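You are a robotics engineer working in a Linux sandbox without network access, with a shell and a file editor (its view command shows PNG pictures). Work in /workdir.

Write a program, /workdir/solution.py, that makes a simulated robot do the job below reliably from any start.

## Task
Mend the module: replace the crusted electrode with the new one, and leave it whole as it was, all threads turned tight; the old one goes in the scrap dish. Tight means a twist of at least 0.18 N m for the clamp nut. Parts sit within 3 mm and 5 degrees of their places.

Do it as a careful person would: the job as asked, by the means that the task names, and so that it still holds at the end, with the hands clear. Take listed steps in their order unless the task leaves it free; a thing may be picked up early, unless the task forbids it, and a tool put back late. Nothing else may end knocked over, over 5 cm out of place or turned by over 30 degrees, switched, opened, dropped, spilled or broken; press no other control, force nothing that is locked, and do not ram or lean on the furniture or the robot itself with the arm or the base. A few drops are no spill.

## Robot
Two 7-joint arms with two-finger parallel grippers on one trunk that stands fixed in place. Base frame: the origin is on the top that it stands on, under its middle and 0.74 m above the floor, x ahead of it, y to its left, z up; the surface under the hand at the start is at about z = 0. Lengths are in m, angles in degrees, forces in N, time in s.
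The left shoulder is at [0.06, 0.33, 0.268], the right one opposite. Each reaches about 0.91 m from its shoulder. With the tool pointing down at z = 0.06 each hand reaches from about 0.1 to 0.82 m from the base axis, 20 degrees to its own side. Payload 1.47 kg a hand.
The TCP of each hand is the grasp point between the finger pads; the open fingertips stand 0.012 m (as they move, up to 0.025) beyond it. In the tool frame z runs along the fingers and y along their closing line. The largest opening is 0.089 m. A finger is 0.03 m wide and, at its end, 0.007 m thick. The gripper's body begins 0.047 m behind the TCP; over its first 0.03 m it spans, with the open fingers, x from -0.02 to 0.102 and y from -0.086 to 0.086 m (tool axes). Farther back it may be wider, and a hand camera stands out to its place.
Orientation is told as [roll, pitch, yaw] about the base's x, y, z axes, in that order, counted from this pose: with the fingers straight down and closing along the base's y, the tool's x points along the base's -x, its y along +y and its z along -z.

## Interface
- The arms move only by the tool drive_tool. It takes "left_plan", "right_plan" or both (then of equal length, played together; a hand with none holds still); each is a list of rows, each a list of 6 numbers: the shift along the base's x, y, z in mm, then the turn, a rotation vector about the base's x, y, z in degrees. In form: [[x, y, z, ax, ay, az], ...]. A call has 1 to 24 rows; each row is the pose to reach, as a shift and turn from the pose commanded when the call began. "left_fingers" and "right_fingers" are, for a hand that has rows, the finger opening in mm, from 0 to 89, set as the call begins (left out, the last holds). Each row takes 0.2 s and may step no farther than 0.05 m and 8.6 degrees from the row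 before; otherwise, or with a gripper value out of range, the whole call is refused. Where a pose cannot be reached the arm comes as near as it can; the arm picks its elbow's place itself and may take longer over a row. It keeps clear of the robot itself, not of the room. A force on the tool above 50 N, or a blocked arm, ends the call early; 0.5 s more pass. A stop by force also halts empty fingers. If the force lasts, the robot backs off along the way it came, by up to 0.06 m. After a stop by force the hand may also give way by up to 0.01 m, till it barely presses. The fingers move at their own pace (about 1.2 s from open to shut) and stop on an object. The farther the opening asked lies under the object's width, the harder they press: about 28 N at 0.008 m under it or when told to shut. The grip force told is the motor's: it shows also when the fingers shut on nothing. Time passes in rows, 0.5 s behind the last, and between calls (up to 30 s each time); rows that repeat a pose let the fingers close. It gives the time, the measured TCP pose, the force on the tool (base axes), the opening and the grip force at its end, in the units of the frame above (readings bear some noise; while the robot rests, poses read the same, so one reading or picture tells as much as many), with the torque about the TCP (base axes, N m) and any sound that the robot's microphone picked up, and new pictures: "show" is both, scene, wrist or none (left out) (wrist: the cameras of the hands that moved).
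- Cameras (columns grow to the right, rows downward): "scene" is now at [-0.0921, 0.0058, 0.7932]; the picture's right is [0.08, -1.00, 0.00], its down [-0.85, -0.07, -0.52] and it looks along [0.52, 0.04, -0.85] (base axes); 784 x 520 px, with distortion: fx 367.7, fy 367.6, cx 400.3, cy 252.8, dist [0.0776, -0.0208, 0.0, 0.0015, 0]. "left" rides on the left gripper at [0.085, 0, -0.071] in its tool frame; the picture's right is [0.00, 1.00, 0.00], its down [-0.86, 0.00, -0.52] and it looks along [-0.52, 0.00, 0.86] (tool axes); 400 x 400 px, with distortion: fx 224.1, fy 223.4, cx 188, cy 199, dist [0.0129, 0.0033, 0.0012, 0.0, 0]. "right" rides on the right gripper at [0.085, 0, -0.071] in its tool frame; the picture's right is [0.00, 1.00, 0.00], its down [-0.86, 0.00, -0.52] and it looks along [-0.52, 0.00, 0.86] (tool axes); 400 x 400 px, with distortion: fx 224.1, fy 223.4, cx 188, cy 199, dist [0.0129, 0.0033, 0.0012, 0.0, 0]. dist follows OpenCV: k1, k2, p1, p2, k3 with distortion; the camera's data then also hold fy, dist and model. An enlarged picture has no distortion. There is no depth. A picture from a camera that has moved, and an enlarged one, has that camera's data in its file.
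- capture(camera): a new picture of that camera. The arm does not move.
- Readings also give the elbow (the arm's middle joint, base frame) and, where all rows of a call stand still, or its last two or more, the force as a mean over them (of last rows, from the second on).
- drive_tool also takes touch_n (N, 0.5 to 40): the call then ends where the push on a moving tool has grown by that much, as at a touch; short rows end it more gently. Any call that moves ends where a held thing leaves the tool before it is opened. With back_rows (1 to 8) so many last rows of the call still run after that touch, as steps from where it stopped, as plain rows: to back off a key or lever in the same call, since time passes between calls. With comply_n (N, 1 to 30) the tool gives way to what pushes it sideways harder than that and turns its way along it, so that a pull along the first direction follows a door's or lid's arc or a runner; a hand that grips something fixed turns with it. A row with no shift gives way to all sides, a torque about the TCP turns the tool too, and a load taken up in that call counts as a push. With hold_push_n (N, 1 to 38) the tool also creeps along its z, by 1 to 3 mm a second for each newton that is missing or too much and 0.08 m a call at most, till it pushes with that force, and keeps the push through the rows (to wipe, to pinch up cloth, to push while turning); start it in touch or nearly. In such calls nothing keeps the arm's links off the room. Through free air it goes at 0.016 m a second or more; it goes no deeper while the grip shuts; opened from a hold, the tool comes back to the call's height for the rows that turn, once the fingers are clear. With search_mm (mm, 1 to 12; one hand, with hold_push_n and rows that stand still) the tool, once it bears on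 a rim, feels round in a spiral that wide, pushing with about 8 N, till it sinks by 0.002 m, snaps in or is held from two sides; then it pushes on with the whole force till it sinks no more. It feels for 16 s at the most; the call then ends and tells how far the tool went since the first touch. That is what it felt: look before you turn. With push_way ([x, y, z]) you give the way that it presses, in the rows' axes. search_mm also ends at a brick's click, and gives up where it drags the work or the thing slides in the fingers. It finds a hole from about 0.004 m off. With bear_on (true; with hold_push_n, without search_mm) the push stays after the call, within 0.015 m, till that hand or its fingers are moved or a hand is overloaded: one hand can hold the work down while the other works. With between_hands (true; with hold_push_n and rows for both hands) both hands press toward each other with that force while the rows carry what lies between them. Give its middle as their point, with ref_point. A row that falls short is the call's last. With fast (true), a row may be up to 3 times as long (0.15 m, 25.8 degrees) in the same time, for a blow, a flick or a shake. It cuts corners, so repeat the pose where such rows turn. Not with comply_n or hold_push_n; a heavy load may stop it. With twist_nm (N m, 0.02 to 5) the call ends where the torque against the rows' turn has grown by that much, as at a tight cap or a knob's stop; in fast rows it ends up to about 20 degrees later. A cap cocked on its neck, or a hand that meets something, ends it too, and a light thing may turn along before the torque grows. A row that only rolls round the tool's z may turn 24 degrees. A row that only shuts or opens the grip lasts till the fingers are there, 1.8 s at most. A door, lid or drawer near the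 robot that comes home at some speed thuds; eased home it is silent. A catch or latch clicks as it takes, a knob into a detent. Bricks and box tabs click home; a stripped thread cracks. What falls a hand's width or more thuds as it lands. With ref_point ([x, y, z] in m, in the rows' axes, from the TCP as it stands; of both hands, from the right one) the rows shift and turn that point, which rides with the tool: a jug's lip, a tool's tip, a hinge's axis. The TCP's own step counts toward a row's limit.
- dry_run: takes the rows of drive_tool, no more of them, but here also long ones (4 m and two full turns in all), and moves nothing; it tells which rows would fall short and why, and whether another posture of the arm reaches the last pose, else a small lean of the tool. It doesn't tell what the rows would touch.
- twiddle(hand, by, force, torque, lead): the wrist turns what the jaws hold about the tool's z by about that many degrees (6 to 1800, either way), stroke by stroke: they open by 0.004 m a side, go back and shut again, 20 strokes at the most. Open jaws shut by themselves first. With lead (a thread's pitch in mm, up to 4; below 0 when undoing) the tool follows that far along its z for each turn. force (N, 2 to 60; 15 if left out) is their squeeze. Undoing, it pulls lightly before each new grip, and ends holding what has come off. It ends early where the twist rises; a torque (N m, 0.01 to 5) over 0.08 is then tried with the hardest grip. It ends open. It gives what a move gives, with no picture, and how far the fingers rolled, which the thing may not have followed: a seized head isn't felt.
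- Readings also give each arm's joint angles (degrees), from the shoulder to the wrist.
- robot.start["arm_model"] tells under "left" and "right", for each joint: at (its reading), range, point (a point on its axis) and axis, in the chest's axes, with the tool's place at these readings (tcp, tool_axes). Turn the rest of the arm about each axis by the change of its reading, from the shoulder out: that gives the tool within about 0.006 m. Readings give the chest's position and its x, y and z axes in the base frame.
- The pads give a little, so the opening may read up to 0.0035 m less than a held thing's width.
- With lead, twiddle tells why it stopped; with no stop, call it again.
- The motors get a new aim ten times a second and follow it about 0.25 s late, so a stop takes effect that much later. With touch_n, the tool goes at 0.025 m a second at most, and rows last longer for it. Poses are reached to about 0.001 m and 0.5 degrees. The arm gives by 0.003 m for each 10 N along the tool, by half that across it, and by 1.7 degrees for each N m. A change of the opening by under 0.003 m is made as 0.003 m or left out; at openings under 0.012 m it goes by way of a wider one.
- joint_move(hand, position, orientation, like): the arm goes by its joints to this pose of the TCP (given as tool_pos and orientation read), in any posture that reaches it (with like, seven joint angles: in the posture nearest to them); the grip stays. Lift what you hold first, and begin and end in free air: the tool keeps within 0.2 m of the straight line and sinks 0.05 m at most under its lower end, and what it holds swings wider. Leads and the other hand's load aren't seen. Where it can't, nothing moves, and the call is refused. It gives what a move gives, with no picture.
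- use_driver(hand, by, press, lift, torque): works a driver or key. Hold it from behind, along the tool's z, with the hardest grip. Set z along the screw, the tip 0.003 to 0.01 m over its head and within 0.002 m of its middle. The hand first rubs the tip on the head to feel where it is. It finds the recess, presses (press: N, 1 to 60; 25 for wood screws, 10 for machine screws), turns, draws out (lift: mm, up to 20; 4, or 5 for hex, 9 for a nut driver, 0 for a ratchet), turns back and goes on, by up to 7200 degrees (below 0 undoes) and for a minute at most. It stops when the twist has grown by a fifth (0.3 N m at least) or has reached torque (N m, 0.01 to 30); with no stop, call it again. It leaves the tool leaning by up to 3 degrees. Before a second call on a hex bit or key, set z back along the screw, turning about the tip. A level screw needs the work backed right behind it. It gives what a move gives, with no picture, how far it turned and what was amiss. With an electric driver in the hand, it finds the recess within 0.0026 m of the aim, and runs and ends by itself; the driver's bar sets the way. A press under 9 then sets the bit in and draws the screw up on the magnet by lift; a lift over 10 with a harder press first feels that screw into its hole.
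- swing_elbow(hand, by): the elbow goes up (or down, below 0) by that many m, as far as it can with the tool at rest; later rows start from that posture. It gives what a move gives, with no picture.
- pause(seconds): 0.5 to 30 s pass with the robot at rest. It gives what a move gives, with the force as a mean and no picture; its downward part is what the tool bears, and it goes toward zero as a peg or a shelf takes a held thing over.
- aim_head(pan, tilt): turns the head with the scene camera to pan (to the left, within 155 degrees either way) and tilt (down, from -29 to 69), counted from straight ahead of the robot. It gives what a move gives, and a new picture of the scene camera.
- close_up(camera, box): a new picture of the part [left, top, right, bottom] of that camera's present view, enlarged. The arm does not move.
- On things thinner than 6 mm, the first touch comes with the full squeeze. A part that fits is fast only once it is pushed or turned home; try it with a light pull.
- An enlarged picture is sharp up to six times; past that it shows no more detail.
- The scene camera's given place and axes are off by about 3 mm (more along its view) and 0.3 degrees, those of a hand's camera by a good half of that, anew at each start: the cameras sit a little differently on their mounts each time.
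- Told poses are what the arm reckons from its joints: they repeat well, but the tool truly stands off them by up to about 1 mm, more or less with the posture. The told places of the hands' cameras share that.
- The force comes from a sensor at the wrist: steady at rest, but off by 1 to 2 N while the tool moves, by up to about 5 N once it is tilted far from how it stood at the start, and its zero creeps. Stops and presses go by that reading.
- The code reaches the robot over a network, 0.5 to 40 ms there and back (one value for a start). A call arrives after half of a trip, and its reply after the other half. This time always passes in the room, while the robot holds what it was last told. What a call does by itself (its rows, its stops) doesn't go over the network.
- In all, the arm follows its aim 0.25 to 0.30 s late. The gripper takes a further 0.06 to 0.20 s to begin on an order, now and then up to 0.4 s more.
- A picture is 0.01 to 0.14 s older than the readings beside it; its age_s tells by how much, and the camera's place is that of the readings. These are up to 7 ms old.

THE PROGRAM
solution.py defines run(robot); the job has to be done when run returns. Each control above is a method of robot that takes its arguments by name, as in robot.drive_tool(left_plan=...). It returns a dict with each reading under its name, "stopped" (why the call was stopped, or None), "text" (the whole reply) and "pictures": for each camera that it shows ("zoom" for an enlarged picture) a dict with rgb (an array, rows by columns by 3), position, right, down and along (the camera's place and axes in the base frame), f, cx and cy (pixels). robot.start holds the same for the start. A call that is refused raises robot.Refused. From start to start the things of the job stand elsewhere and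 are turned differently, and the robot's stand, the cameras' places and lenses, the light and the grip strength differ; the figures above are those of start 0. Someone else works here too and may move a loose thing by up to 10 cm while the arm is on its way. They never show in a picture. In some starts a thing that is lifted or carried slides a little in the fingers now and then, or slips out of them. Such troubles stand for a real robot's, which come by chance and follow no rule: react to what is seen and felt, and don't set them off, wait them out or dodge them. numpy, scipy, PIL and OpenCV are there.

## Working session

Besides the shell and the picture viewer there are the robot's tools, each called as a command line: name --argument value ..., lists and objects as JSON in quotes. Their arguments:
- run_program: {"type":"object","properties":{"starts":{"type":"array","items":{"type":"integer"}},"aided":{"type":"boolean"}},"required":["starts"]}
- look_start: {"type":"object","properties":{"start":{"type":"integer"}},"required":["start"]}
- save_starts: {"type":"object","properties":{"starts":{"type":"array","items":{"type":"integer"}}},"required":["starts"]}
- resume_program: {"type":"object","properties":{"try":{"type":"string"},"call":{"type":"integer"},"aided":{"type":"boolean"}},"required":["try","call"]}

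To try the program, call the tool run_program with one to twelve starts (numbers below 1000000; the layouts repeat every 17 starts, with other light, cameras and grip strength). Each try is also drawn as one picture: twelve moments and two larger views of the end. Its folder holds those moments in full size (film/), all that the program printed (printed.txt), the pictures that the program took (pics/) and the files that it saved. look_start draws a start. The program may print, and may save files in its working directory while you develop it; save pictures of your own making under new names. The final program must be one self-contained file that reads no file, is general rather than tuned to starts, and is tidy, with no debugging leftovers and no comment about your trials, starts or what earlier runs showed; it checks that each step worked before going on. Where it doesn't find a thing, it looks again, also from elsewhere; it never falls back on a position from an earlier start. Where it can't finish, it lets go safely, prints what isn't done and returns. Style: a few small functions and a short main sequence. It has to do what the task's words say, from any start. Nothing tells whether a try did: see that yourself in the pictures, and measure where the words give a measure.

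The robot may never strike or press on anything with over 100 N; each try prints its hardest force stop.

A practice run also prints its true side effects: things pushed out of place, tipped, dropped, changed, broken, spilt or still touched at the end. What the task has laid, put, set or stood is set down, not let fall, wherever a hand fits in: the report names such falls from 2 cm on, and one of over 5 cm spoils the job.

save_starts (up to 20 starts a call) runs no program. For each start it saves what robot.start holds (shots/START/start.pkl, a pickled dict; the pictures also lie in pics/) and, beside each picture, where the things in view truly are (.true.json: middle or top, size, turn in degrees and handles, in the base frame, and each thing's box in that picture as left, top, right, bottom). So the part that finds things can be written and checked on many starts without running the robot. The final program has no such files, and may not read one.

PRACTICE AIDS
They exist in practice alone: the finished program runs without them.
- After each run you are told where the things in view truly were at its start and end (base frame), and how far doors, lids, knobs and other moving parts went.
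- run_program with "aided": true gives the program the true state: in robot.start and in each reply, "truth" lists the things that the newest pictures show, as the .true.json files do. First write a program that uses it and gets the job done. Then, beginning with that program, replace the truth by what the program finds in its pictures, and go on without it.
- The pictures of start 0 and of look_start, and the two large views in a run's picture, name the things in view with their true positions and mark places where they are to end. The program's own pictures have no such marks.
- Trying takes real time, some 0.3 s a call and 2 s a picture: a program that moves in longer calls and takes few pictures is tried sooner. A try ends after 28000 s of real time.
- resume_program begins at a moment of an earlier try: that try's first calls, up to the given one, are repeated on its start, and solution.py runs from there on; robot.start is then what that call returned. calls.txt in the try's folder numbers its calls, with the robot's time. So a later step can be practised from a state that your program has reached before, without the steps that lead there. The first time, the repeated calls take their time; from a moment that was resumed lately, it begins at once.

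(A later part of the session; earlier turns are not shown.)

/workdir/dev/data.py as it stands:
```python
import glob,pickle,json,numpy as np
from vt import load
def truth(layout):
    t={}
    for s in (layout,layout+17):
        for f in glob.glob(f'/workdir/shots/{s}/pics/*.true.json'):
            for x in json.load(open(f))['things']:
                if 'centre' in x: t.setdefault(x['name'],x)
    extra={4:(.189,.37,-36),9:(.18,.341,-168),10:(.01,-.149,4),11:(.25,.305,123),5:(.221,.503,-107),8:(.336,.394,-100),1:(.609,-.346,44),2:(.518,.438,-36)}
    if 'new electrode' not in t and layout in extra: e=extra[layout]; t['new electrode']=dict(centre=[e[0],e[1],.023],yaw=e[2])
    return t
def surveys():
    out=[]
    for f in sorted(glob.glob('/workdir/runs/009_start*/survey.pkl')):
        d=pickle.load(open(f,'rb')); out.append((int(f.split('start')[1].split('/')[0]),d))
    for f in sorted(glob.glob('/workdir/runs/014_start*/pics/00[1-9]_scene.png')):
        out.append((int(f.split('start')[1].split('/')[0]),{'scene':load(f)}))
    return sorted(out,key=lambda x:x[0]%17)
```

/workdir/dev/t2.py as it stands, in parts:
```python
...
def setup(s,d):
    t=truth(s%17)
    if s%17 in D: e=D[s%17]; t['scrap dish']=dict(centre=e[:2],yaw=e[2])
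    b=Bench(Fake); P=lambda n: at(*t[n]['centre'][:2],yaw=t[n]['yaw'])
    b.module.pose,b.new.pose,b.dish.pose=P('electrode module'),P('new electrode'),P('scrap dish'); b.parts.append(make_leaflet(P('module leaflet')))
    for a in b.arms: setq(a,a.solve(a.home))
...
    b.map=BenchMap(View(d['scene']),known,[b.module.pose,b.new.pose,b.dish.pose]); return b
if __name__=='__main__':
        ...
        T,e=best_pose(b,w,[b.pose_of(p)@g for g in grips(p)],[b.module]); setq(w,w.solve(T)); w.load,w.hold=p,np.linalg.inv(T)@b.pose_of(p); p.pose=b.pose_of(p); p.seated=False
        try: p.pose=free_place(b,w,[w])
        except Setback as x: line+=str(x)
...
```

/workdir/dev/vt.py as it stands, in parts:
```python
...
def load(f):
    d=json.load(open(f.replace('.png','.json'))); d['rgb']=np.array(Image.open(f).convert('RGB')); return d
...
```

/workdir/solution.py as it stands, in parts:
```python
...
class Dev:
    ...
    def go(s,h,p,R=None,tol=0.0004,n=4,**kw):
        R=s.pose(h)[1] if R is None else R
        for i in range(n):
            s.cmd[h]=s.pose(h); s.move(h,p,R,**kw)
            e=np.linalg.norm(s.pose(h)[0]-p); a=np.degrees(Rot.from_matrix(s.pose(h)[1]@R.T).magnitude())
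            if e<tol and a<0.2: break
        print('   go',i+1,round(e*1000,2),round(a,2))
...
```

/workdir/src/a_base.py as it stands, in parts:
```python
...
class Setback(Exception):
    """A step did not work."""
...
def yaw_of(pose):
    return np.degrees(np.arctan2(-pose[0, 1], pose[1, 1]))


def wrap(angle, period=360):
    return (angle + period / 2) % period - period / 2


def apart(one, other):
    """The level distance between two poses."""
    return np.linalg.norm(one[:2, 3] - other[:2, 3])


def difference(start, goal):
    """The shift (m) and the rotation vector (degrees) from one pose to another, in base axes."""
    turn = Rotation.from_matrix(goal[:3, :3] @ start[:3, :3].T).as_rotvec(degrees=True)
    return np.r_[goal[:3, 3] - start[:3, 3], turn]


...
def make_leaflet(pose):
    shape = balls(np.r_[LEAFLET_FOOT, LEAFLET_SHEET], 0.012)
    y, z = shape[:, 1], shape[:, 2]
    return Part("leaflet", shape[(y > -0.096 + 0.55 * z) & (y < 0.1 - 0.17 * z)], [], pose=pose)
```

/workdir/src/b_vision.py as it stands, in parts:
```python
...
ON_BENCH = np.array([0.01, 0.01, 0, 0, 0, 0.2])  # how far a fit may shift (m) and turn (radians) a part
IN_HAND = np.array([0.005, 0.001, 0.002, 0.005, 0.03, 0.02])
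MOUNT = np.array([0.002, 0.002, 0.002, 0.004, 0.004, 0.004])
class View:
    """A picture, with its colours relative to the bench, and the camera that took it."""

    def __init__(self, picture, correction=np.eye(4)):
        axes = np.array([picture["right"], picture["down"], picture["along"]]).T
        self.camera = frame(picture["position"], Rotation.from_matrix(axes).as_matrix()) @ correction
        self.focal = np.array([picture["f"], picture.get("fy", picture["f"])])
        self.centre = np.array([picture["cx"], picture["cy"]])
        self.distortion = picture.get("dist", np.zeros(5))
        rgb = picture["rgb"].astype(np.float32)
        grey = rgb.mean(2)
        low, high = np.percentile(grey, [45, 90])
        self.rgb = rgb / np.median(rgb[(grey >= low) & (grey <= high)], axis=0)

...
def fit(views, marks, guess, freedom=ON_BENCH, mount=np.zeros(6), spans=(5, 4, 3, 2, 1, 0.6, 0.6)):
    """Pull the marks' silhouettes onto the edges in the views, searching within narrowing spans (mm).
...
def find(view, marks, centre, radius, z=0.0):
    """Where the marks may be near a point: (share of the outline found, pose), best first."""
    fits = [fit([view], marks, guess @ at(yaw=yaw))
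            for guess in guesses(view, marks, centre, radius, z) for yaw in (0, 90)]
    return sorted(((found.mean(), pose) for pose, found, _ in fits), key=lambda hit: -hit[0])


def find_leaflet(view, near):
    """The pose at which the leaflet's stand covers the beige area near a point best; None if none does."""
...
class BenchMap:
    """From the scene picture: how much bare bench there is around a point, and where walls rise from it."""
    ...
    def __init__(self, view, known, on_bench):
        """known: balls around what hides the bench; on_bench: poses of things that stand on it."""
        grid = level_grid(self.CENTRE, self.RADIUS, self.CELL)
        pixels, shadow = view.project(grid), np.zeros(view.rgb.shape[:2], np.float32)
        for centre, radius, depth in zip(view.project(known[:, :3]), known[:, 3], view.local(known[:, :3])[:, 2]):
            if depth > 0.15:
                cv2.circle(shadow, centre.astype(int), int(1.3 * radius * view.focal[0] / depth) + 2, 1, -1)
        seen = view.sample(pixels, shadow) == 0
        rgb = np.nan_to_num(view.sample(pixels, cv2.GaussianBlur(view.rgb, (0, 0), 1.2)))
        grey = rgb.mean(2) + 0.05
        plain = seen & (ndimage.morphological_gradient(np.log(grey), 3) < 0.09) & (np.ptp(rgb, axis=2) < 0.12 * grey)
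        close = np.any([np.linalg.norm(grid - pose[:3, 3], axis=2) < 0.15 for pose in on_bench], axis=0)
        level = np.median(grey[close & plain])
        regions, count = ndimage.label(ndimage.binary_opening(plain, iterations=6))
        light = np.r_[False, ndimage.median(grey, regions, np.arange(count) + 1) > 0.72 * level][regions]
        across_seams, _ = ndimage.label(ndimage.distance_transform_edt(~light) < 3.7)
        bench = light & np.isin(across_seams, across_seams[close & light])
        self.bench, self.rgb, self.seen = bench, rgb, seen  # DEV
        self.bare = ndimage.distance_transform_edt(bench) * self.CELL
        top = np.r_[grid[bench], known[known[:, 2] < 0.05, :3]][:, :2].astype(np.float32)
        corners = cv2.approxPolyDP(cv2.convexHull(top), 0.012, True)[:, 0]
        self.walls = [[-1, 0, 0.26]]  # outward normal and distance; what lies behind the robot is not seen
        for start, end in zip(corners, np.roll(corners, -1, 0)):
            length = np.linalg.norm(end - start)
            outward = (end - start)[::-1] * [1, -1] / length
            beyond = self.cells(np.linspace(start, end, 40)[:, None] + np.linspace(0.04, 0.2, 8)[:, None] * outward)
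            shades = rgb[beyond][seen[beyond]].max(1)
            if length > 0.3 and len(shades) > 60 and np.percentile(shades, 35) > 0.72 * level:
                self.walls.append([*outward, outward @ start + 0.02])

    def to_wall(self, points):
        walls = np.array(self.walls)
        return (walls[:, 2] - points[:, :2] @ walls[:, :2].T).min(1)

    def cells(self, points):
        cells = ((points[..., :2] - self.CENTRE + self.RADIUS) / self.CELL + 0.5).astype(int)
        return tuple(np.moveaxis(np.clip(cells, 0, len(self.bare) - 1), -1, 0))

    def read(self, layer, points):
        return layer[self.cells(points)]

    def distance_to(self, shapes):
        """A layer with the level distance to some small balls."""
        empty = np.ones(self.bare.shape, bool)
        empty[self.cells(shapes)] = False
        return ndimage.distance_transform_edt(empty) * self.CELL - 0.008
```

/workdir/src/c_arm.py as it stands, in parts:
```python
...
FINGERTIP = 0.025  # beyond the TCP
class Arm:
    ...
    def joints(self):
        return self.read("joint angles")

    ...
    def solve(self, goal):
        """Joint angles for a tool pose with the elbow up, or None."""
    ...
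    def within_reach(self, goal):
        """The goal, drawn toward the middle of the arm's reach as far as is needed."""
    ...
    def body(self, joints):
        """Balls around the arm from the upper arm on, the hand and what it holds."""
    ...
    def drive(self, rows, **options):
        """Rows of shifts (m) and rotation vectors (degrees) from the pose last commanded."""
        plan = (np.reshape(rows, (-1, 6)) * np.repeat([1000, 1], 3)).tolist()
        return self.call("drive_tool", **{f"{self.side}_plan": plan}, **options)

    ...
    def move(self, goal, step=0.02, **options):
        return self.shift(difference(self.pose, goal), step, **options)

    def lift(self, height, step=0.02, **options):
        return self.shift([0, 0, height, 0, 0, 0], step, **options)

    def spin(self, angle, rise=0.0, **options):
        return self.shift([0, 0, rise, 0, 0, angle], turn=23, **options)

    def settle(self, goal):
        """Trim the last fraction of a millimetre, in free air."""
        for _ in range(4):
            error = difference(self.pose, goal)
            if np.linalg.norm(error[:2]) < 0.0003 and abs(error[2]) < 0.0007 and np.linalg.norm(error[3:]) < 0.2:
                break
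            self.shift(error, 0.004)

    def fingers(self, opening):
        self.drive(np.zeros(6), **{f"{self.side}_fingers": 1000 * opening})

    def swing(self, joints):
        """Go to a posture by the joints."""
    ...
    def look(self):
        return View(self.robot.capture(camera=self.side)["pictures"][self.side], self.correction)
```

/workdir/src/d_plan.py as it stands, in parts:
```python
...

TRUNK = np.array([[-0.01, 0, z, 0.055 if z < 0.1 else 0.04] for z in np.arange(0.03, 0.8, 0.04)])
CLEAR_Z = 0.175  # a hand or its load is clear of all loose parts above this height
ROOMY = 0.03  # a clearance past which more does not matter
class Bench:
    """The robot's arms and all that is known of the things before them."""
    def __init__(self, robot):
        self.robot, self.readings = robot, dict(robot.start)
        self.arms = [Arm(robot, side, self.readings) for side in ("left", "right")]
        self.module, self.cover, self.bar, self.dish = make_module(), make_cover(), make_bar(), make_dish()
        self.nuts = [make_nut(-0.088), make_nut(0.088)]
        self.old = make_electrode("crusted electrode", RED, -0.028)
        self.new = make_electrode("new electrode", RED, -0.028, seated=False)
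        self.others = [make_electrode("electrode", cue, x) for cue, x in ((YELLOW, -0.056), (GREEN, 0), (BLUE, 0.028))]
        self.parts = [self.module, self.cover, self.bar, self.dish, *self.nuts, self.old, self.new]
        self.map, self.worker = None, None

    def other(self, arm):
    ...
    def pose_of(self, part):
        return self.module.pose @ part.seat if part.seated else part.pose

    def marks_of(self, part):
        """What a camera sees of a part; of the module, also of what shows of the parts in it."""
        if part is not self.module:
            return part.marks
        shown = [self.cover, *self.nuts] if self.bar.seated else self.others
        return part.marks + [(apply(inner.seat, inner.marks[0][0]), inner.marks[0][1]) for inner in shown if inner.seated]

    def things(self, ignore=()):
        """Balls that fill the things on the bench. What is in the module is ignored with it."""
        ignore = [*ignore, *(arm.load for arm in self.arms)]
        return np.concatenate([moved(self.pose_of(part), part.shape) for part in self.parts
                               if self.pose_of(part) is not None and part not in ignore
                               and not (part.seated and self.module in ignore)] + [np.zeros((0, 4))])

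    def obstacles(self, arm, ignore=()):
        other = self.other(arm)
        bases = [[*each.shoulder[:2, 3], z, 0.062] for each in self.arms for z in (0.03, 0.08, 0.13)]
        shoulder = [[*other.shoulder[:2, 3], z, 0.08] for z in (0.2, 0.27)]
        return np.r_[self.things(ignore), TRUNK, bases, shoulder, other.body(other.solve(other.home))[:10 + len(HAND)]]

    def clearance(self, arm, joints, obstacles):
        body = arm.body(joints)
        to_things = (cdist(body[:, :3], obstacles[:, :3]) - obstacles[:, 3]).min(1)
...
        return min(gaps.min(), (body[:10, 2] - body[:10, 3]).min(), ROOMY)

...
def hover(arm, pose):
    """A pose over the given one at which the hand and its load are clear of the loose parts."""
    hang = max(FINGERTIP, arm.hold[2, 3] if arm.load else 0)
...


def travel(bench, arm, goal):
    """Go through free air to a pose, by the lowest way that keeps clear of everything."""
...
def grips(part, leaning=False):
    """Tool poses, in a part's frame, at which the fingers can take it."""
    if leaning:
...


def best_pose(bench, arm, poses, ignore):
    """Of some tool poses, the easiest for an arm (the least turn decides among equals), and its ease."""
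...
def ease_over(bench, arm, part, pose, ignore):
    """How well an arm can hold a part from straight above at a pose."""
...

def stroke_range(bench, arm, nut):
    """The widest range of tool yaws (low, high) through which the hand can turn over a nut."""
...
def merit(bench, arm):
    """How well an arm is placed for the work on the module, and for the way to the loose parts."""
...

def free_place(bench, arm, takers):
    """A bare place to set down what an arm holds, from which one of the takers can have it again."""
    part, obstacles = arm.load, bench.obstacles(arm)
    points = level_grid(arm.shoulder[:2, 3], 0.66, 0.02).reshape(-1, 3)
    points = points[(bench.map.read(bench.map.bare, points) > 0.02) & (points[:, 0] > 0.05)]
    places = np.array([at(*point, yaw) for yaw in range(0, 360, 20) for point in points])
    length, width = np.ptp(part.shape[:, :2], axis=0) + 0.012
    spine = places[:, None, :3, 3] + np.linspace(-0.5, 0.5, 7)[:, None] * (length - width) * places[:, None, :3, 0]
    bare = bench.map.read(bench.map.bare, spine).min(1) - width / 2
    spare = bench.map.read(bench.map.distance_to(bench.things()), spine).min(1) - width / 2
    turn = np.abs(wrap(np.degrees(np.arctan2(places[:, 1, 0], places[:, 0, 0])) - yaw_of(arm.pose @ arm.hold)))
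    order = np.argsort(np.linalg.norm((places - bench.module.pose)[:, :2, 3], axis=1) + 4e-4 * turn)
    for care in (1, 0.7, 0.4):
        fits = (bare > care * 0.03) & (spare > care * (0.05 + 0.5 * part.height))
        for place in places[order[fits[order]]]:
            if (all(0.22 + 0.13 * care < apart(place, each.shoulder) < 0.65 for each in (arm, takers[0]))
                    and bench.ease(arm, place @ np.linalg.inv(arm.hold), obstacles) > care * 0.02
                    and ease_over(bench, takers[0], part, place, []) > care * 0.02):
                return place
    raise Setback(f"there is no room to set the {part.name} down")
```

View /tmp/m.png

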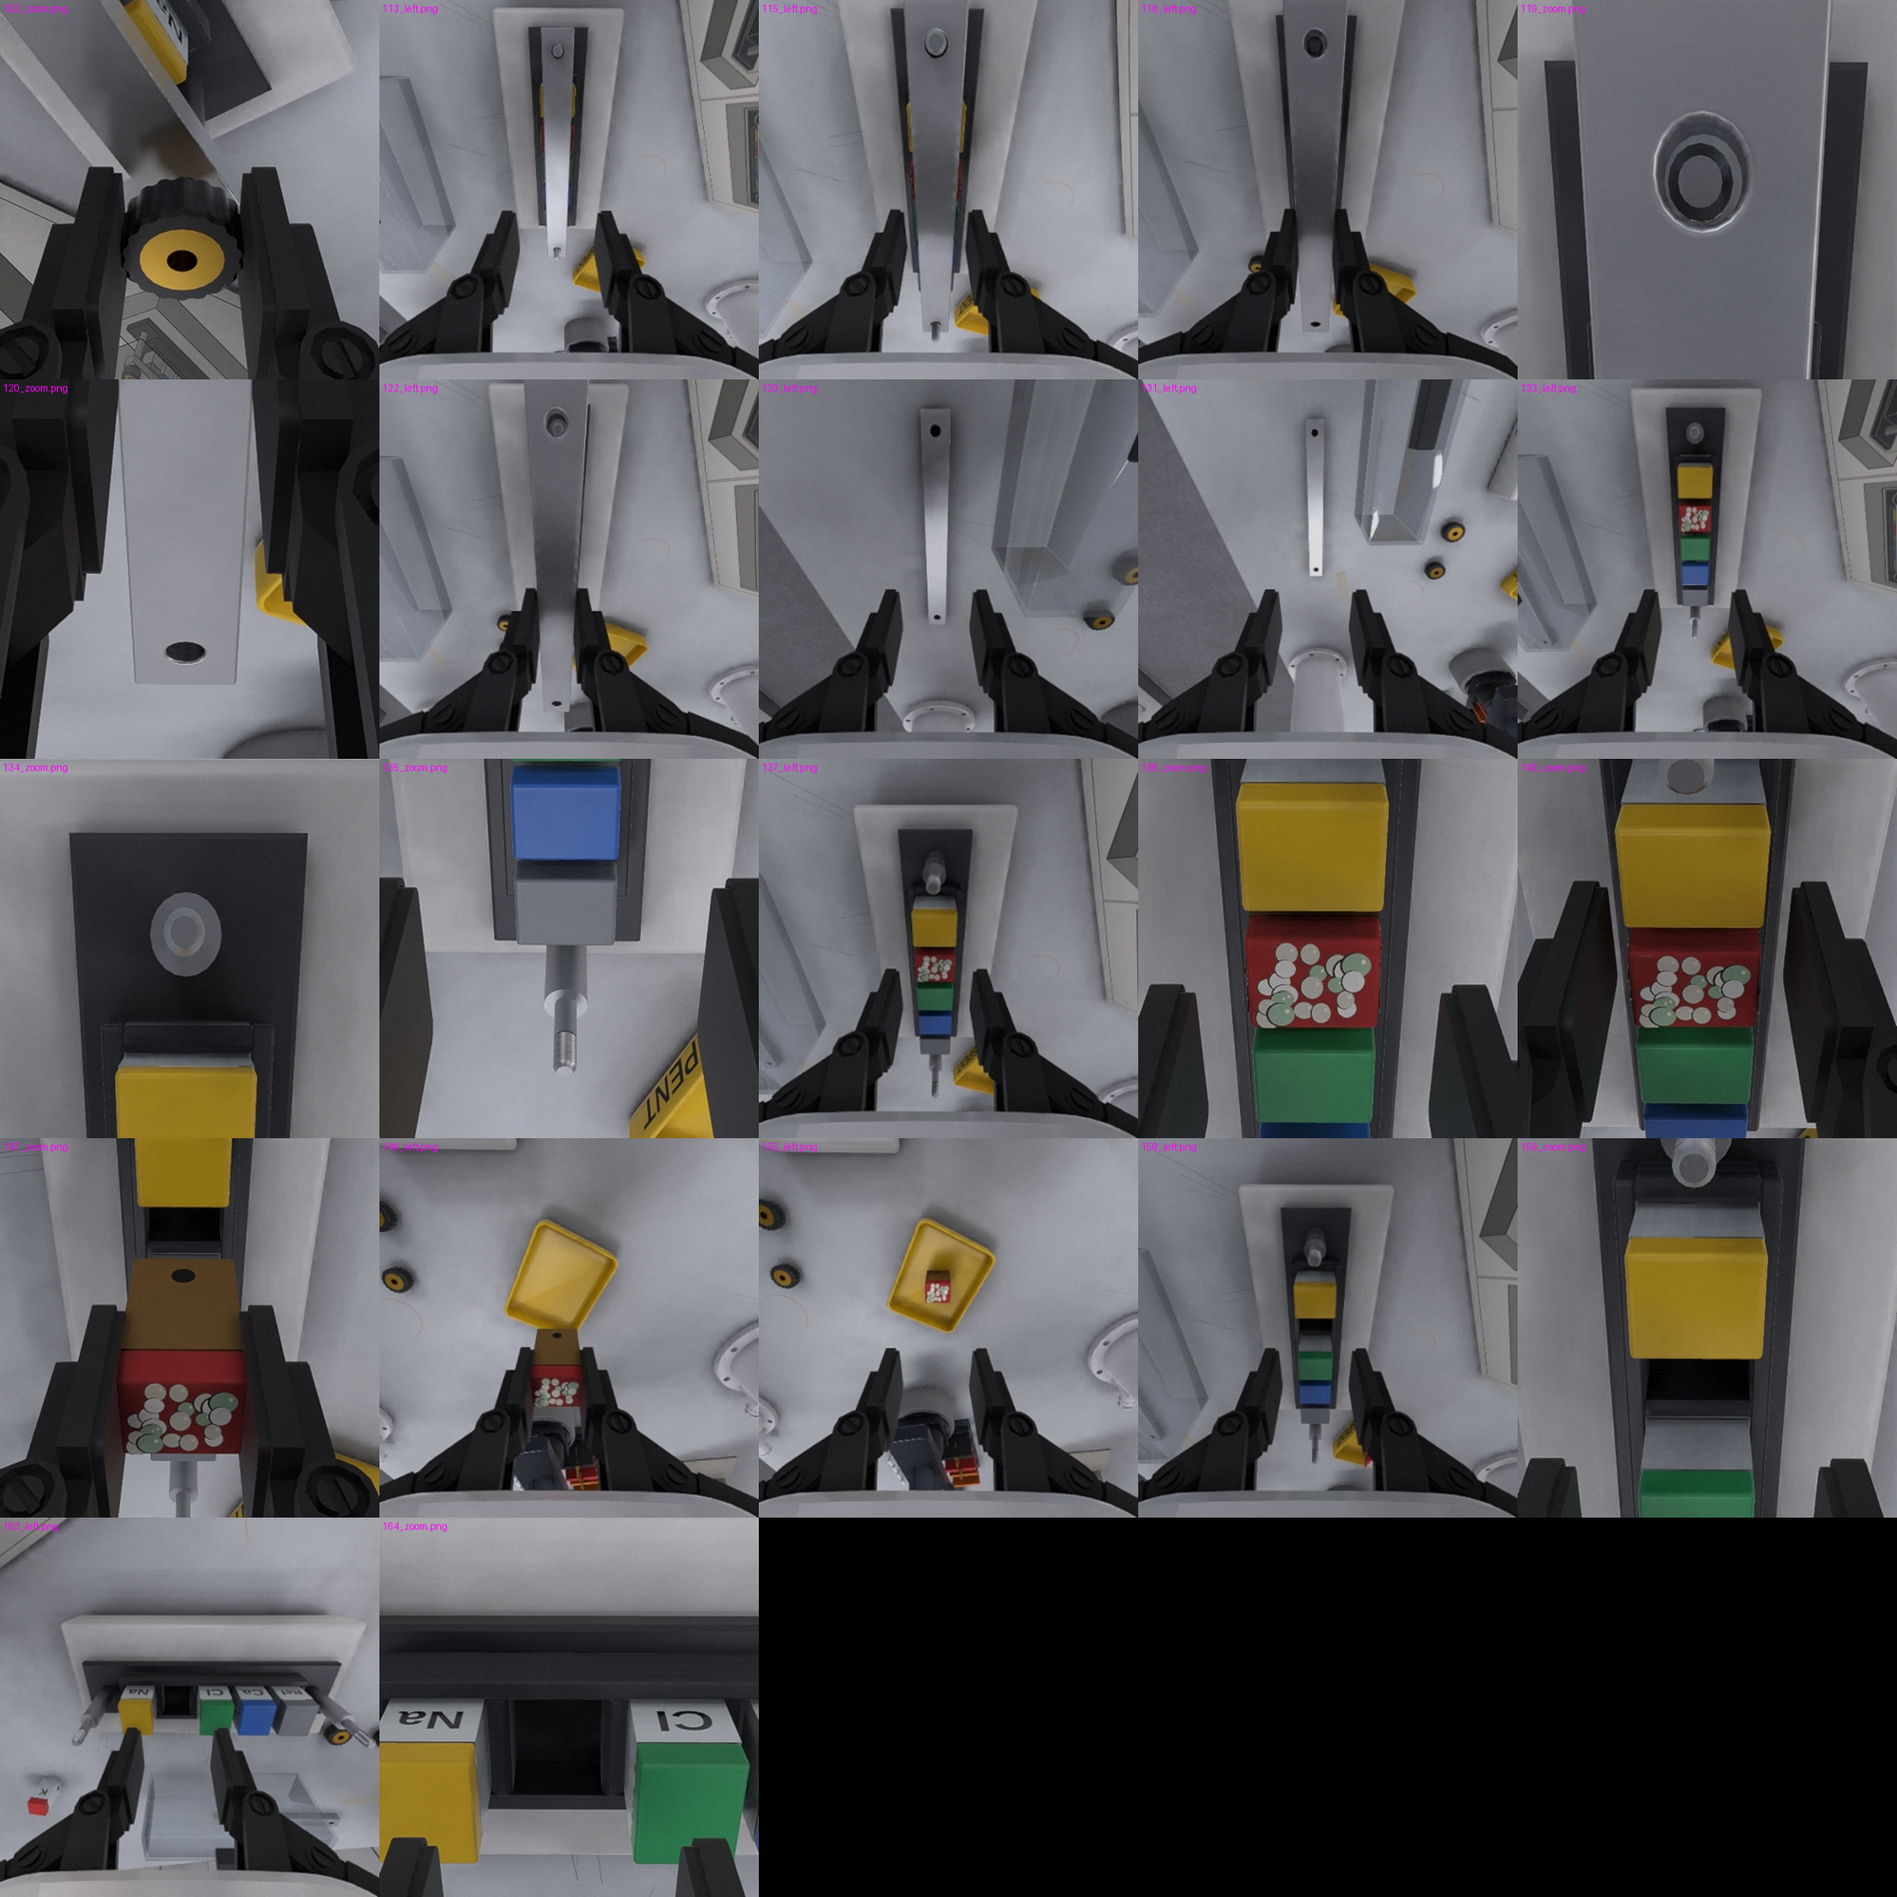

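```bash
cd /workdir; cat > src/e_job.py <<'E'
# ---------------------------------------------------------------- finding things

SURE, LIKELY = 0.8, 0.45  # shares of an outline that must be found


def aim_head(bench, pan):
    return View(bench.robot.aim_head(pan=pan, tilt=62)["pictures"]["scene"])


def sightings(bench, view, part, centre, radius):
    """Where a part may stand in a view, best first, leaving out the places of the other things."""
    taken = bench.things([part])
    return [(share, pose) for share, pose in find(view, bench.marks_of(part), centre, radius)
            if share > LIKELY and not (cdist([pose[:2, 3]], taken[:, :2]) < 0.011).any()]


def hunt(bench, part, views=()):
    """Search the whole bench for a part: in the views given, then with the head and the hands turned."""
    def more_views():
        yield views
        for pan in (0, 45, -45, 100, -100):
            for arm in bench.arms:
                travel(bench, arm, arm.within_reach(at(z=-0.04) @ arm.home @ at(yaw=pan)))
            yield [aim_head(bench, pan), *(arm.look() for arm in bench.arms)]

    for batch in more_views():
        hits = [hit for view in batch for hit in sightings(bench, view, part, BenchMap.CENTRE, 0.68)]
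        log("hunt", part.name, [(round(s, 2), p[:2, 3].round(3)) for s, p in hits])  # DEV
        if hits and max(share for share, _ in hits) > (0.7 if part is bench.new else LIKELY):
            return relocate(part, max(hits, key=lambda hit: hit[0])[1])
    raise Setback(f"the {part.name} is nowhere to be seen")


def relocate(part, pose):
    """Note a part's new pose; all parts look alike from both ends, so it keeps its direction."""
    reversed_ = part.pose is not None and abs(wrap(yaw_of(pose) - yaw_of(part.pose))) > 90
    part.pose = pose @ at(yaw=180 * reversed_)


def survey(bench):
    """Raise the hands out of the way, find everything and choose the arm for the work."""
    for arm in bench.arms:
        arm.lift(0.43 - arm.pose[2, 3], 0.04)
    for arm in bench.arms:
        arm.swing(arm.solve(arm.home))
    views = [aim_head(bench, 0), *(arm.look() for arm in bench.arms)]
    for part in (bench.module, bench.dish, bench.new):
        hunt(bench, part, views)
        if part is bench.module:
            stand = find_leaflet(views[0], part.pose[:3, 3])
            bench.parts += [] if stand is None else [make_leaflet(stand)]
            robot = [arm.body(arm.solve(arm.home)) for arm in bench.arms]
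            bench.map = BenchMap(views[0], np.concatenate([bench.things(), bench.stands, *robot]), part.pose)
    bench.worker = max(bench.arms, key=lambda arm: merit(bench, arm))
    log("worker", bench.worker.side)  # DEV


def locate(bench, arm, part):
    """Find a part again with the hand's camera; someone may have moved it."""
    view, part = arm.look(), bench.module if part.seated else part
    pose, found, _ = fit([view], bench.marks_of(part), part.pose)
    hits = [(found.mean(), pose)]
    if found.mean() < SURE:
        hits += sightings(bench, view, part, part.pose[:3, 3], 0.13)
    share, pose = max(hits, key=lambda hit: hit[0])
    log("locate", part.name, found.round(2), round(share, 2), change(part.pose, pose), against_truth(part, pose))  # DEV
    if share > LIKELY:
        relocate(part, pose)
    else:
        hunt(bench, part)
    return view


def look_over(bench, arm, part, choose):
    """Hover over the tool pose that `choose` gives, and follow the part until that pose stays put."""
    for _ in range(5):
        goal = choose()
        travel(bench, arm, hover(arm, goal))
        here = arm.pose
        view = locate(bench, arm, part)
        error = difference(goal, choose())
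        if apart(here, arm.pose) < 0.002 and np.linalg.norm(error[:3]) < 0.02 and np.linalg.norm(error[3:]) < 20:
            return view
    raise Setback(f"the {part.name} is not where it is looked for")


def look_at_module(bench, arm):
    """Find the module from a little to its side, where what the hand holds does not hide it."""
    spots = [at(0, side, 0.15, yaw) @ DOWN @ at(-0.03) for side in (0.06, -0.06) for yaw in (0, 180)]
    return look_over(bench, arm, bench.module, lambda: best_pose(
        bench, arm, [hover(arm, bench.module.pose @ spot) for spot in spots], [bench.module])[0])


def views_around(bench, arm, poses):
    views = []
    for pose in poses:
        arm.spin(wrap(yaw_of(pose) - yaw_of(arm.pose)))
        arm.move(pose)
        views.append(arm.look())
    return views


def calibrate(bench):
    """Learn how the worker's camera really sits, from views of the module with the wrist turned."""
    arm, module = bench.worker, bench.module
    look_at_module(bench, arm)
    low, high = stroke_range(bench, arm, bench.cover)
    poses = [arm.within_reach(at(*module.pose[:2, 3], z, yaw) @ DOWN)
             for z, yaw in zip((0.205, 0.26, 0.205, 0.26), np.linspace(low, high, 9)[1::2])]
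    travel(bench, arm, poses[0])
    pose, found, correction = fit(views_around(bench, arm, poses), bench.marks_of(module), module.pose, mount=MOUNT)
    log("calibrate", found.round(2), change(np.eye(4), correction), against_truth(module, pose))  # DEV
    if found.mean() < 0.6:
        raise Setback("the views of the module do not agree")
    module.pose, arm.correction = pose, arm.correction @ correction


def find_direction(bench):
    """The open module's ends differ only by the colours of the electrodes."""
    view, module = look_at_module(bench, bench.worker), bench.module
    fits = [fit([view], bench.marks_of(module), module.pose @ at(yaw=yaw)) for yaw in (0, 180)]
    log("direction", [found.round(2) for _, found, _ in fits])  # DEV
    if fits[1][1].mean() > fits[0][1].mean():
        for electrode in (bench.old, bench.new, *bench.others):
            electrode.seat = at(-2 * electrode.seat[0, 3]) @ electrode.seat


# ---------------------------------------------------------------- taking and placing

def lower_to(arm, goal):
    """Go to a pose among things, slowly enough to stop at a touch."""
    if arm.move(goal, 0.005, touch_n=6):
        raise Setback(f"the {arm.side} hand touched something on its way down")


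def close_on(arm, part, squeeze=0.012):
    """Shut the fingers on a part and make sure that it is between them."""
    arm.fingers(part.width - squeeze)
    log("gap", part.name, arm.read("finger_gap"), arm.read("grasp_force"), arm.read("contact_force"))  # DEV
    if not part.width - 0.004 < arm.read("finger_gap") < part.width + 0.002:
        raise Setback(f"the fingers missed the {part.name}")


def pick_up(bench, arm, part):
    """With the fingers shut on a part: note how it lies in them, and draw it up."""
    pose = bench.pose_of(part)
    if part.round:
        pose = at(*pose[:3, 3], yaw_of(arm.pose))
    pose, found, _ = fit([arm.look()], part.marks, pose)
    arm.load, arm.hold = part, np.linalg.inv(arm.pose) @ pose
    part.pose, part.seated = pose, False
    log("hold", part.name, found.round(2), held(arm))  # DEV
    arm.lift(0.03, 0.005)
    arm.move(hover(arm, at(z=-0.03) @ arm.pose))


def take(bench, arm, part, leaning=False):
    def best_grip():
        poses = [bench.pose_of(part) @ grip for grip in grips(part, leaning)]
        return best_pose(bench, arm, poses, [bench.module if part.seated else part])[0]

    arm.fingers(part.width + 0.03)
    look_over(bench, arm, part, best_grip)
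    grip, back = np.linalg.inv(bench.pose_of(part)) @ best_grip(), at(z=part.grip_z - part.height - 0.04)
    lower_to(arm, bench.pose_of(part) @ grip @ back)
    locate(bench, arm, part)
    if apart(arm.pose, bench.pose_of(part) @ grip @ back) > 0.015:
        raise Setback(f"the {part.name} has moved")
    arm.settle(bench.pose_of(part) @ grip @ back)
    lower_to(arm, bench.pose_of(part) @ grip)
    close_on(arm, part)
    pick_up(bench, arm, part)


def let_go(arm):
    part, arm.load = arm.load, None
    part.pose = at(*(arm.pose @ arm.hold)[:2, 3], part.pose[2, 3], yaw_of(arm.pose @ arm.hold))
    arm.fingers(part.width + 0.012)


def rise(arm):
    if arm.pose[2, 3] < CLEAR_Z + FINGERTIP or arm.load:
        arm.lift(0.03, 0.01)
        arm.move(hover(arm, at(z=-0.03) @ arm.pose))


def set_down(bench, arm, place):
    """Lower what the hand holds until it stands at a place, and let go."""
    goal = place @ np.linalg.inv(arm.hold)
    travel(bench, arm, hover(arm, goal))
    arm.move(at(z=0.07) @ goal, 0.005, touch_n=6) or arm.move(at(z=0.012) @ goal, 0.005, touch_n=4)
    touched = arm.move(at(z=-0.008) @ goal, 0.002, touch_n=3)
    log("set_down", arm.load.name, bool(touched), change(goal, arm.pose))  # DEV
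    if not touched or arm.pose[2, 3] > goal[2, 3] + 0.01:
        bench.map.rule_out(place)
        raise Setback(f"the {arm.load.name} finds no rest there")
    arm.load.pose = place
    let_go(arm)
    rise(arm)


def park(bench, arm, taker):
    set_down(bench, arm, free_place(bench, arm, taker))


def fetch(bench, arm, part):
    """End with a part held from straight above; if it stands too awkwardly for that, move it first."""
    for holder in bench.arms:
        if holder.load and (holder, holder.load) != (arm, part):
            park(bench, holder, arm if holder.load is part else bench.worker)
    if not arm.load and not part.seated and ease_over(bench, arm, part, part.pose, []) < 0.008:
        poses = [part.pose @ grip for grip in grips(part, leaning=True)]
        helper = max(bench.arms, key=lambda each: best_pose(bench, each, poses, [part])[1] + 0.003 * (each is arm))
        take(bench, helper, part, leaning=True)
        park(bench, helper, arm)
    if not arm.load:
        take(bench, arm, part)


def work_in(arm, goal):
    """Lower a held part into its seat, feeling for it if it catches; True once it is down."""
    def down():
        log("work_in", arm.load.name, change(goal, arm.pose), arm.read("contact_force"))  # DEV
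        return arm.pose[2, 3] < goal[2, 3] + 0.0012

    arm.move(at(z=-0.003) @ goal, 0.002, touch_n=3)
    if not down():
        arm.drive(np.zeros((3, 6)), hold_push_n=5, search_mm=3)
    if not down():
        sway = np.sin(np.arange(1, 25) * np.pi / 6)
        arm.drive(np.outer(sway, [0, 0, 0, 0, 0, 1.2]), hold_push_n=6)
    return down()


def insert(bench, arm, part, entry, above=0.0):
    """Put the held part into the module; it begins to go in at `entry` over where it comes to rest."""
    view = look_at_module(bench, arm)
    pose, found, _ = fit([view], part.marks, view.tool @ arm.hold, IN_HAND)
    log("in hand", found.round(2), change(view.tool @ arm.hold, pose))  # DEV
    arm.hold = np.linalg.inv(view.tool) @ pose
    turns = range(0, 360, 30) if part.round else (0, 180) if part is bench.new else (0,)
    goal, _ = best_pose(bench, arm, [bench.module.pose @ part.seat @ at(z=above, yaw=yaw) @ np.linalg.inv(arm.hold)
                                     for yaw in turns], [bench.module])
    travel(bench, arm, hover(arm, goal))
    lower_to(arm, at(z=max(entry + 0.004, 0.03)) @ goal)
    arm.settle(at(z=entry + 0.003) @ goal)
    if not work_in(arm, goal):
        raise Setback(f"the {part.name} does not go in")
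    let_go(arm)
    part.seated = True
    rise(arm)


# ---------------------------------------------------------------- the nuts

OPEN, SOFT, HARD = 0.008, 0.006, 0.018  # finger openings over and under a nut's width


def straddle(bench, arm, nut, risen, sense):
    """Bring the open fingers round a nut, with the wrist's axis on its stud; gives the stroke (degrees).

    `risen` is the nut's height over its seat; `sense` is 1 for undoing and -1 for doing up.
    """
    arm.fingers(nut.width + 0.03)
    look_at_module(bench, arm)
    low, high = stroke_range(bench, arm, nut)
    if high - low < 50:
        raise Setback("there is no room to turn the nut")
    pose = bench.pose_of(nut) @ at(z=risen)
    poses = [at(*pose[:2, 3], pose[2, 3] + 0.05, yaw) @ DOWN for yaw in np.linspace(high, low, 3)[::sense]]
    travel(bench, arm, hover(arm, poses[0]))
    lower_to(arm, poses[0])
    centre, found, _ = fit(views_around(bench, arm, poses), nut.marks, pose, ON_BENCH + [0, 0, 0.002, 0, 0, 0])
    log("straddle", low, high, found.round(2), change(pose, centre))  # DEV
    if found[0] < LIKELY:
        raise Setback("the nut is not on its stud")
    grip = at(*centre[:2, 3], pose[2, 3] + nut.grip_z, yaw_of(poses[-1])) @ DOWN
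    arm.fingers(nut.width + OPEN)
    lower_to(arm, grip)
    arm.settle(grip)
    return sense * (high - low)


def wind_back(arm, nut, stroke):
    arm.fingers(nut.width + OPEN)
    arm.spin(-stroke)


def unscrew(bench, arm, nut):
    """Turn a nut off its stud, stroke by stroke, and lift it."""
    stroke, risen = straddle(bench, arm, nut, 0, 1), 0
    for count in range(1, int(3600 / stroke)):
        close_on(arm, nut, SOFT if count > 1 else HARD)
        step = min(PITCH * stroke / 360, THREAD - risen)
        arm.spin(stroke, step)
        risen += step
        if count * stroke > 360 * THREAD / PITCH + 90:
            close_on(arm, nut, HARD)
            start = arm.pose
            held_fast = arm.lift(0.004, 0.001, touch_n=2.5)
            log("tug", count, held_fast, arm.read("contact_force"))  # DEV
            if not held_fast:
                nut.pose, nut.seated = arm.pose @ np.linalg.inv(grips(nut)[0]), False
                return pick_up(bench, arm, nut)
            arm.move(start)
        wind_back(arm, nut, stroke)
    raise Setback("the nut does not come off")


def twist(arm):
    return arm.read("wrist_torque")[2]


def run_down(bench, arm, nut):
    """Turn a nut that sits on the start of its thread down to the bar."""
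    stroke, seat_z = straddle(bench, arm, nut, THREAD, -1), bench.pose_of(nut)[2, 3] + nut.grip_z
    for count in range(int(-3600 / stroke)):
        close_on(arm, nut, SOFT)
        before = arm.joints[6]
        if count * stroke > -360:
            stopped = arm.spin(stroke, hold_push_n=3, twist_nm=0.1)
        else:
            stopped = arm.spin(stroke, max(PITCH * stroke / 360, seat_z - arm.pose[2, 3]), twist_nm=0.1)
        turned = np.copysign(arm.joints[6] - before, stroke)
        log("stroke", count, round(turned), round(1000 * (arm.pose[2, 3] - seat_z), 1), twist(arm), stopped and stopped[:40])  # DEV
        wind_back(arm, nut, turned)
        if stopped:
            return
    raise Setback("the nut does not run down")


def tighten(arm, nut):
    """Turn a nut that is down, a little at a time, until it is tight."""
    rest = twist(arm)
    close_on(arm, nut, HARD)
    for _ in range(25):
        arm.spin(-2)
        if twist(arm) - rest > TIGHT:
            log("tight", _, twist(arm), rest, arm.read("contact_force"))  # DEV
            arm.fingers(nut.width + OPEN)
            return rise(arm)
    raise Setback("the nut does not get tight")


# ---------------------------------------------------------------- the job

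def take_off(bench, part):
    arm = bench.worker
    if part.seated:
        (unscrew if part.round else take)(bench, arm, part)
    if arm.load:
        park(bench, arm, arm)


def scrap(bench, part):
    def spots(arm):
        return [bench.dish.pose @ at(x, y, 0.004, yaw) @ np.linalg.inv(arm.hold if arm.load else np.linalg.inv(grips(part)[0]))
                for x, y in ((0, 0), (0.012, 0), (-0.012, 0)) for yaw in range(0, 360, 45)]

    if part.seated:
        fetch(bench, bench.worker, part)
    arm = max(bench.arms, key=lambda each: best_pose(bench, each, spots(each), [bench.dish])[1] + 0.025 * bool(each.load))
    fetch(bench, arm, part)
    look_over(bench, arm, bench.dish, lambda: best_pose(bench, arm, spots(arm), [bench.dish])[0] @ at(-0.04))
    set_down(bench, arm, best_pose(bench, arm, spots(arm), [bench.dish])[0] @ arm.hold)


def put_on(bench, part, entry, above=0.0):
    fetch(bench, bench.worker, part)
    insert(bench, bench.worker, part, entry, above)


def do_up(bench, nut):
    run_down(bench, bench.worker, nut)
    tighten(bench.worker, nut)


def withdraw(bench):
    for arm in bench.arms:
        travel(bench, arm, arm.home)


def back_off(bench):
    """After a setback, get the hands clear of what they were at."""
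    for arm in bench.arms:
        if not arm.load:
            arm.fingers(min(0.089, arm.read("finger_gap") + 0.01))
        rise(arm)


def attempt(bench, step, *arguments):
    """Do a step; after a setback, get clear and try it again."""
    for tries_left in range(3, -1, -1):
        try:
            return step(bench, *arguments)
        except Setback as setback:
            log("SETBACK", setback)  # DEV
            back_off(bench)
            if not tries_left:
                raise


def run(robot):
    bench = Bench(robot)
    watch(bench)  # DEV
    steps = [("find the parts", survey), ("measure the module", calibrate),
             ("take the cover off", take_off, bench.cover),
             *(("take a nut off", take_off, nut) for nut in bench.nuts),
             ("take the bar off", take_off, bench.bar), ("find the crusted electrode", find_direction),
             ("scrap the crusted electrode", scrap, bench.old), ("fit the new electrode", put_on, bench.new, 0.022),
             ("put the bar on", put_on, bench.bar, 0.023),
             *(step for nut in bench.nuts for step in (("put a nut on", put_on, nut, 0.005, THREAD), ("tighten it", do_up, nut))),
             ("put the cover on", put_on, bench.cover, 0.008), ("draw the hands back", withdraw)]
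    for done, (name, *step) in enumerate(steps):
        log("==", name)  # DEV
        try:
            attempt(bench, *step)
        except Setback as setback:
            print(f"Stopped because {setback}. Not done:", ", ".join(step[0] for step in steps[done:]))
            return
E
cat > dev/devlog.py <<'E'
_B=[]
def watch(b):
    _B.append(b); np.set_printoptions(suppress=True,linewidth=200); 
    try: np.set_printoptions(legacy='1.25')
    except Exception: pass
    cap=b.robot.capture
def log(*a):
    t=_B[0].readings.get('time',0) if _B else 0
    with open('log.txt','a') as f: print('%6.1f'%t,*a,file=f)
    if a[0] in ('SETBACK',): print('%6.1f'%t,*a)
def change(a,b):
    d=difference(a,b); return '(%.1f %.1f %.1f | %.1f %.1f %.1f)'%tuple(d*np.repeat([1000,1],3))
def held(arm):
    p=min(grips(arm.load,True)+grips(arm.load),key=lambda g: np.linalg.norm(difference(np.linalg.inv(g),arm.hold)*np.repeat([1000,1],3)))
    return change(np.linalg.inv(p),arm.hold)
_N={'module':'electrode module','cover':'electrode cover','nut':'clamp nut','bar':'clamp bar','dish':'scrap dish'}
def against_truth(part,pose):
    T=_B[0].readings.get('truth') or []
    T=[t for t in (T['things'] if isinstance(T,dict) else T) if t['name']==_N.get(part.name,part.name) and 'centre' in t]
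    if not T: return ''
    t=min(T,key=lambda t:np.linalg.norm(np.array(t['centre'][:2])-pose[:2,3]))
    return 'truth err %.1f %.1f yaw %.1f z %.3f tilt %s'%(*(1000*(pose[:2,3]-t['centre'][:2])),wrap(yaw_of(pose)-t['yaw'],180),t['centre'][2],t['tilt'])
E
cat > dev/build.py <<'E'
import sys,re
src='\n\n'.join(open(f'/workdir/src/{n}.py').read().strip('\n')+'\n' for n in ('a_base','b_vision','c_arm','d_plan','e_job'))
if 'final' in sys.argv: src=''.join(l for l in src.splitlines(True) if not l.rstrip().endswith('# DEV'))
else: src+='\n'+open('/workdir/dev/devlog.py').read()
open('/workdir/solution.py','w').write(src); compile(src,'s','exec'); print(len(src.splitlines()),'lines')
E
python3 - <<'E'
import re
s=open('/workdir/src/b_vision.py').read()
s=s.replace('def __init__(self, picture, correction=np.eye(4)):\n        axes','def __init__(self, picture, correction=np.eye(4), tool=None):\n        self.tool = tool  # the pose of the hand that the camera rides on\n        axes')
s=s.replace('''"""known: balls around what hides the bench; on_bench: poses of things that stand on it."""''','''"""known: balls around what hides the bench; on_bench: the pose of a thing that stands on it."""''')
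s=s.replace("close = np.any([np.linalg.norm(grid - pose[:3, 3], axis=2) < 0.15 for pose in on_bench], axis=0)","close = np.linalg.norm(grid - on_bench[:3, 3], axis=2) < 0.22")
s=s.replace('''    def cells(self, points):''','''    def rule_out(self, place):
        self.bare = np.minimum(self.bare, self.distance_to(place[None, :3, 3]) - 0.03)

    def cells(self, points):''')
open('/workdir/src/b_vision.py','w').write(s)
s=open('/workdir/src/c_arm.py').read()
s=s.replace('''        return View(self.robot.capture(camera=self.side)["pictures"][self.side], self.correction)''','''        reply = self.robot.capture(camera=self.side)
        self.readings["truth"] = reply.get("truth")  # DEV
        return View(reply["pictures"][self.side], self.correction, self.pose)''')
open('/workdir/src/c_arm.py','w').write(s)
s=open('/workdir/src/d_plan.py').read()
s=s.replace('''TRUNK = np.array([[-0.01, 0, z, 0.055 if z < 0.1 else 0.04] for z in np.arange(0.03, 0.8, 0.04)])
''','''TRUNK = np.array([[-0.01, 0, z, 0.055 if z < 0.1 else 0.04] for z in np.arange(0.03, 0.6, 0.04)])
''')
s=s.replace('''        self.map, self.worker = None, None
''','''        bases = [[*arm.shoulder[:2, 3], z, 0.062] for arm in self.arms for z in (0.03, 0.08, 0.13)]
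        self.stands = np.r_[TRUNK, bases]
        self.map, self.worker = None, None
''')
s=s.replace('''        bases = [[*each.shoulder[:2, 3], z, 0.062] for each in self.arms for z in (0.03, 0.08, 0.13)]
''','')
s=s.replace("np.r_[self.things(ignore), TRUNK, bases, shoulder,","np.r_[self.things(ignore), self.stands, shoulder,")
s=s.replace("gaps = np.minimum(to_things, self.map.to_wall(body)) - body[:, 3]","gaps = np.minimum(to_things, self.map.to_wall(body) if self.map else 1) - body[:, 3]")
s=s.replace('def free_place(bench, arm, takers):\n    """A bare place to set down what an arm holds, from which one of the takers can have it again."""','def free_place(bench, arm, taker):\n    """A bare place to set down what an arm holds, from which the taker can have it again."""')
s=s.replace("takers[0]","taker")
s=s.replace('''    order = np.argsort(np.linalg.norm((places - bench.module.pose)[:, :2, 3], axis=1) + 4e-4 * turn)
''','''    things, way = bench.things(), np.linspace(places[:, :3, 3], bench.module.pose[:3, 3], 12)
    behind = bench.map.read(bench.map.distance_to(things[things[:, 2] > CLEAR_Z]), way).min(0) < 0.04
    order = np.argsort(np.linalg.norm(way[0] - way[-1], axis=1) + 4e-4 * turn + 0.3 * behind)
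''')
open('/workdir/src/d_plan.py','w').write(s)
s=open('/workdir/dev/t2.py').read()
s=s.replace("[b.module.pose,b.new.pose,b.dish.pose])","b.module.pose)").replace("free_place(b,w,[w])","free_place(b,w,w)")
s=s.replace("known=np.r_[b.things(),TRUNK[:8],np.concatenate([np.r_[a.body(a.joints),[[*a.shoulder[:2,3],z,.075] for z in (0.02,.1,.18,.27)]] for a in b.arms])]","known=np.concatenate([b.things([b.new,b.dish]),b.stands,*[a.body(a.joints) for a in b.arms]])")
open('/workdir/dev/t2.py','w').write(s)
E
python3 dev/build.py; python3 dev/t2.py
```

```text
1118 lines
16 left  merit 0.051 0.043 strokes [320, 320] new 0.014 dish [0.03, -1.0] 0.9s
15 left  merit 0.051 -1.000 strokes [320, 320] new 0.030 dish [0.03, 0.003] 1.2s
14 left  merit 0.047 -1.000 strokes [320, 320] new -1.000 dish [0.03, -0.032] lean left -1.000 0 lean right 0.030 50 1.5s
13 left  merit 0.047 0.047 strokes [320, 320] new -1.000 dish [0.028, 0.03] lean left 0.030 35 lean right -1.000 0 1.5s
12 right merit -0.081 0.028 strokes [320, 320] new -0.001 dish [0.009, 0.014] lean left -0.033 35 lean right 0.011 0there is no room to set the cover downthere is no room to set the nut downthere is no room to set the bar down 0.6s
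11 left  merit 0.043 -0.073 strokes [320, 320] new -1.000 dish [-0.041, -1.0] lean left 0.030 35 lean right 0.030 0 1.0s
10 left  merit 0.043 -0.114 strokes [320, 320] new -0.054 dish [0.021, -1.0] lean left 0.030 50 lean right -0.040 50 1.0s
 9 left  merit 0.045 -0.031 strokes [320, 320] new -1.000 dish [0.03, -0.176] lean left 0.005 35 lean right 0.008 20 1.3s
 8 right merit 0.041 0.044 strokes [320, 320] new -1.000 dish [0.03, 0.03] lean left 0.030 20 lean right 0.030 20 1.4s
 7 left  merit 0.051 0.047 strokes [320, 320] new 0.030 dish [0.023, 0.03] 1.0s
 6 left  merit 0.051 -0.010 strokes [320, 320] new 0.026 dish [0.03, -0.11] 0.8s
 5 left  merit 0.051 -0.996 strokes [320, 320] new 0.011 dish [0.013, 0.03] 1.2s
 4 left  merit 0.038 -0.102 strokes [320, 200] new -1.000 dish [0.006, -1.0] lean left 0.030 35 lean right 0.030 35 1.2s
 3 left  merit 0.030 0.024 strokes [320, 320] new 0.021 dish [0.03, -0.005] 0.8s
 2 left  merit 0.038 -0.996 strokes [320, 320] new 0.001 dish [0.021, 0.03] lean left 0.024 50 lean right -1.000 0 1.7s
 1 right merit -0.996 0.051 strokes [320, 320] new 0.023 dish [0.03, 0.03] 1.1s
 0 left  merit 0.051 -0.033 strokes [320, 320] new 0.025 dish [0.03, -0.093] 0.8s
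```

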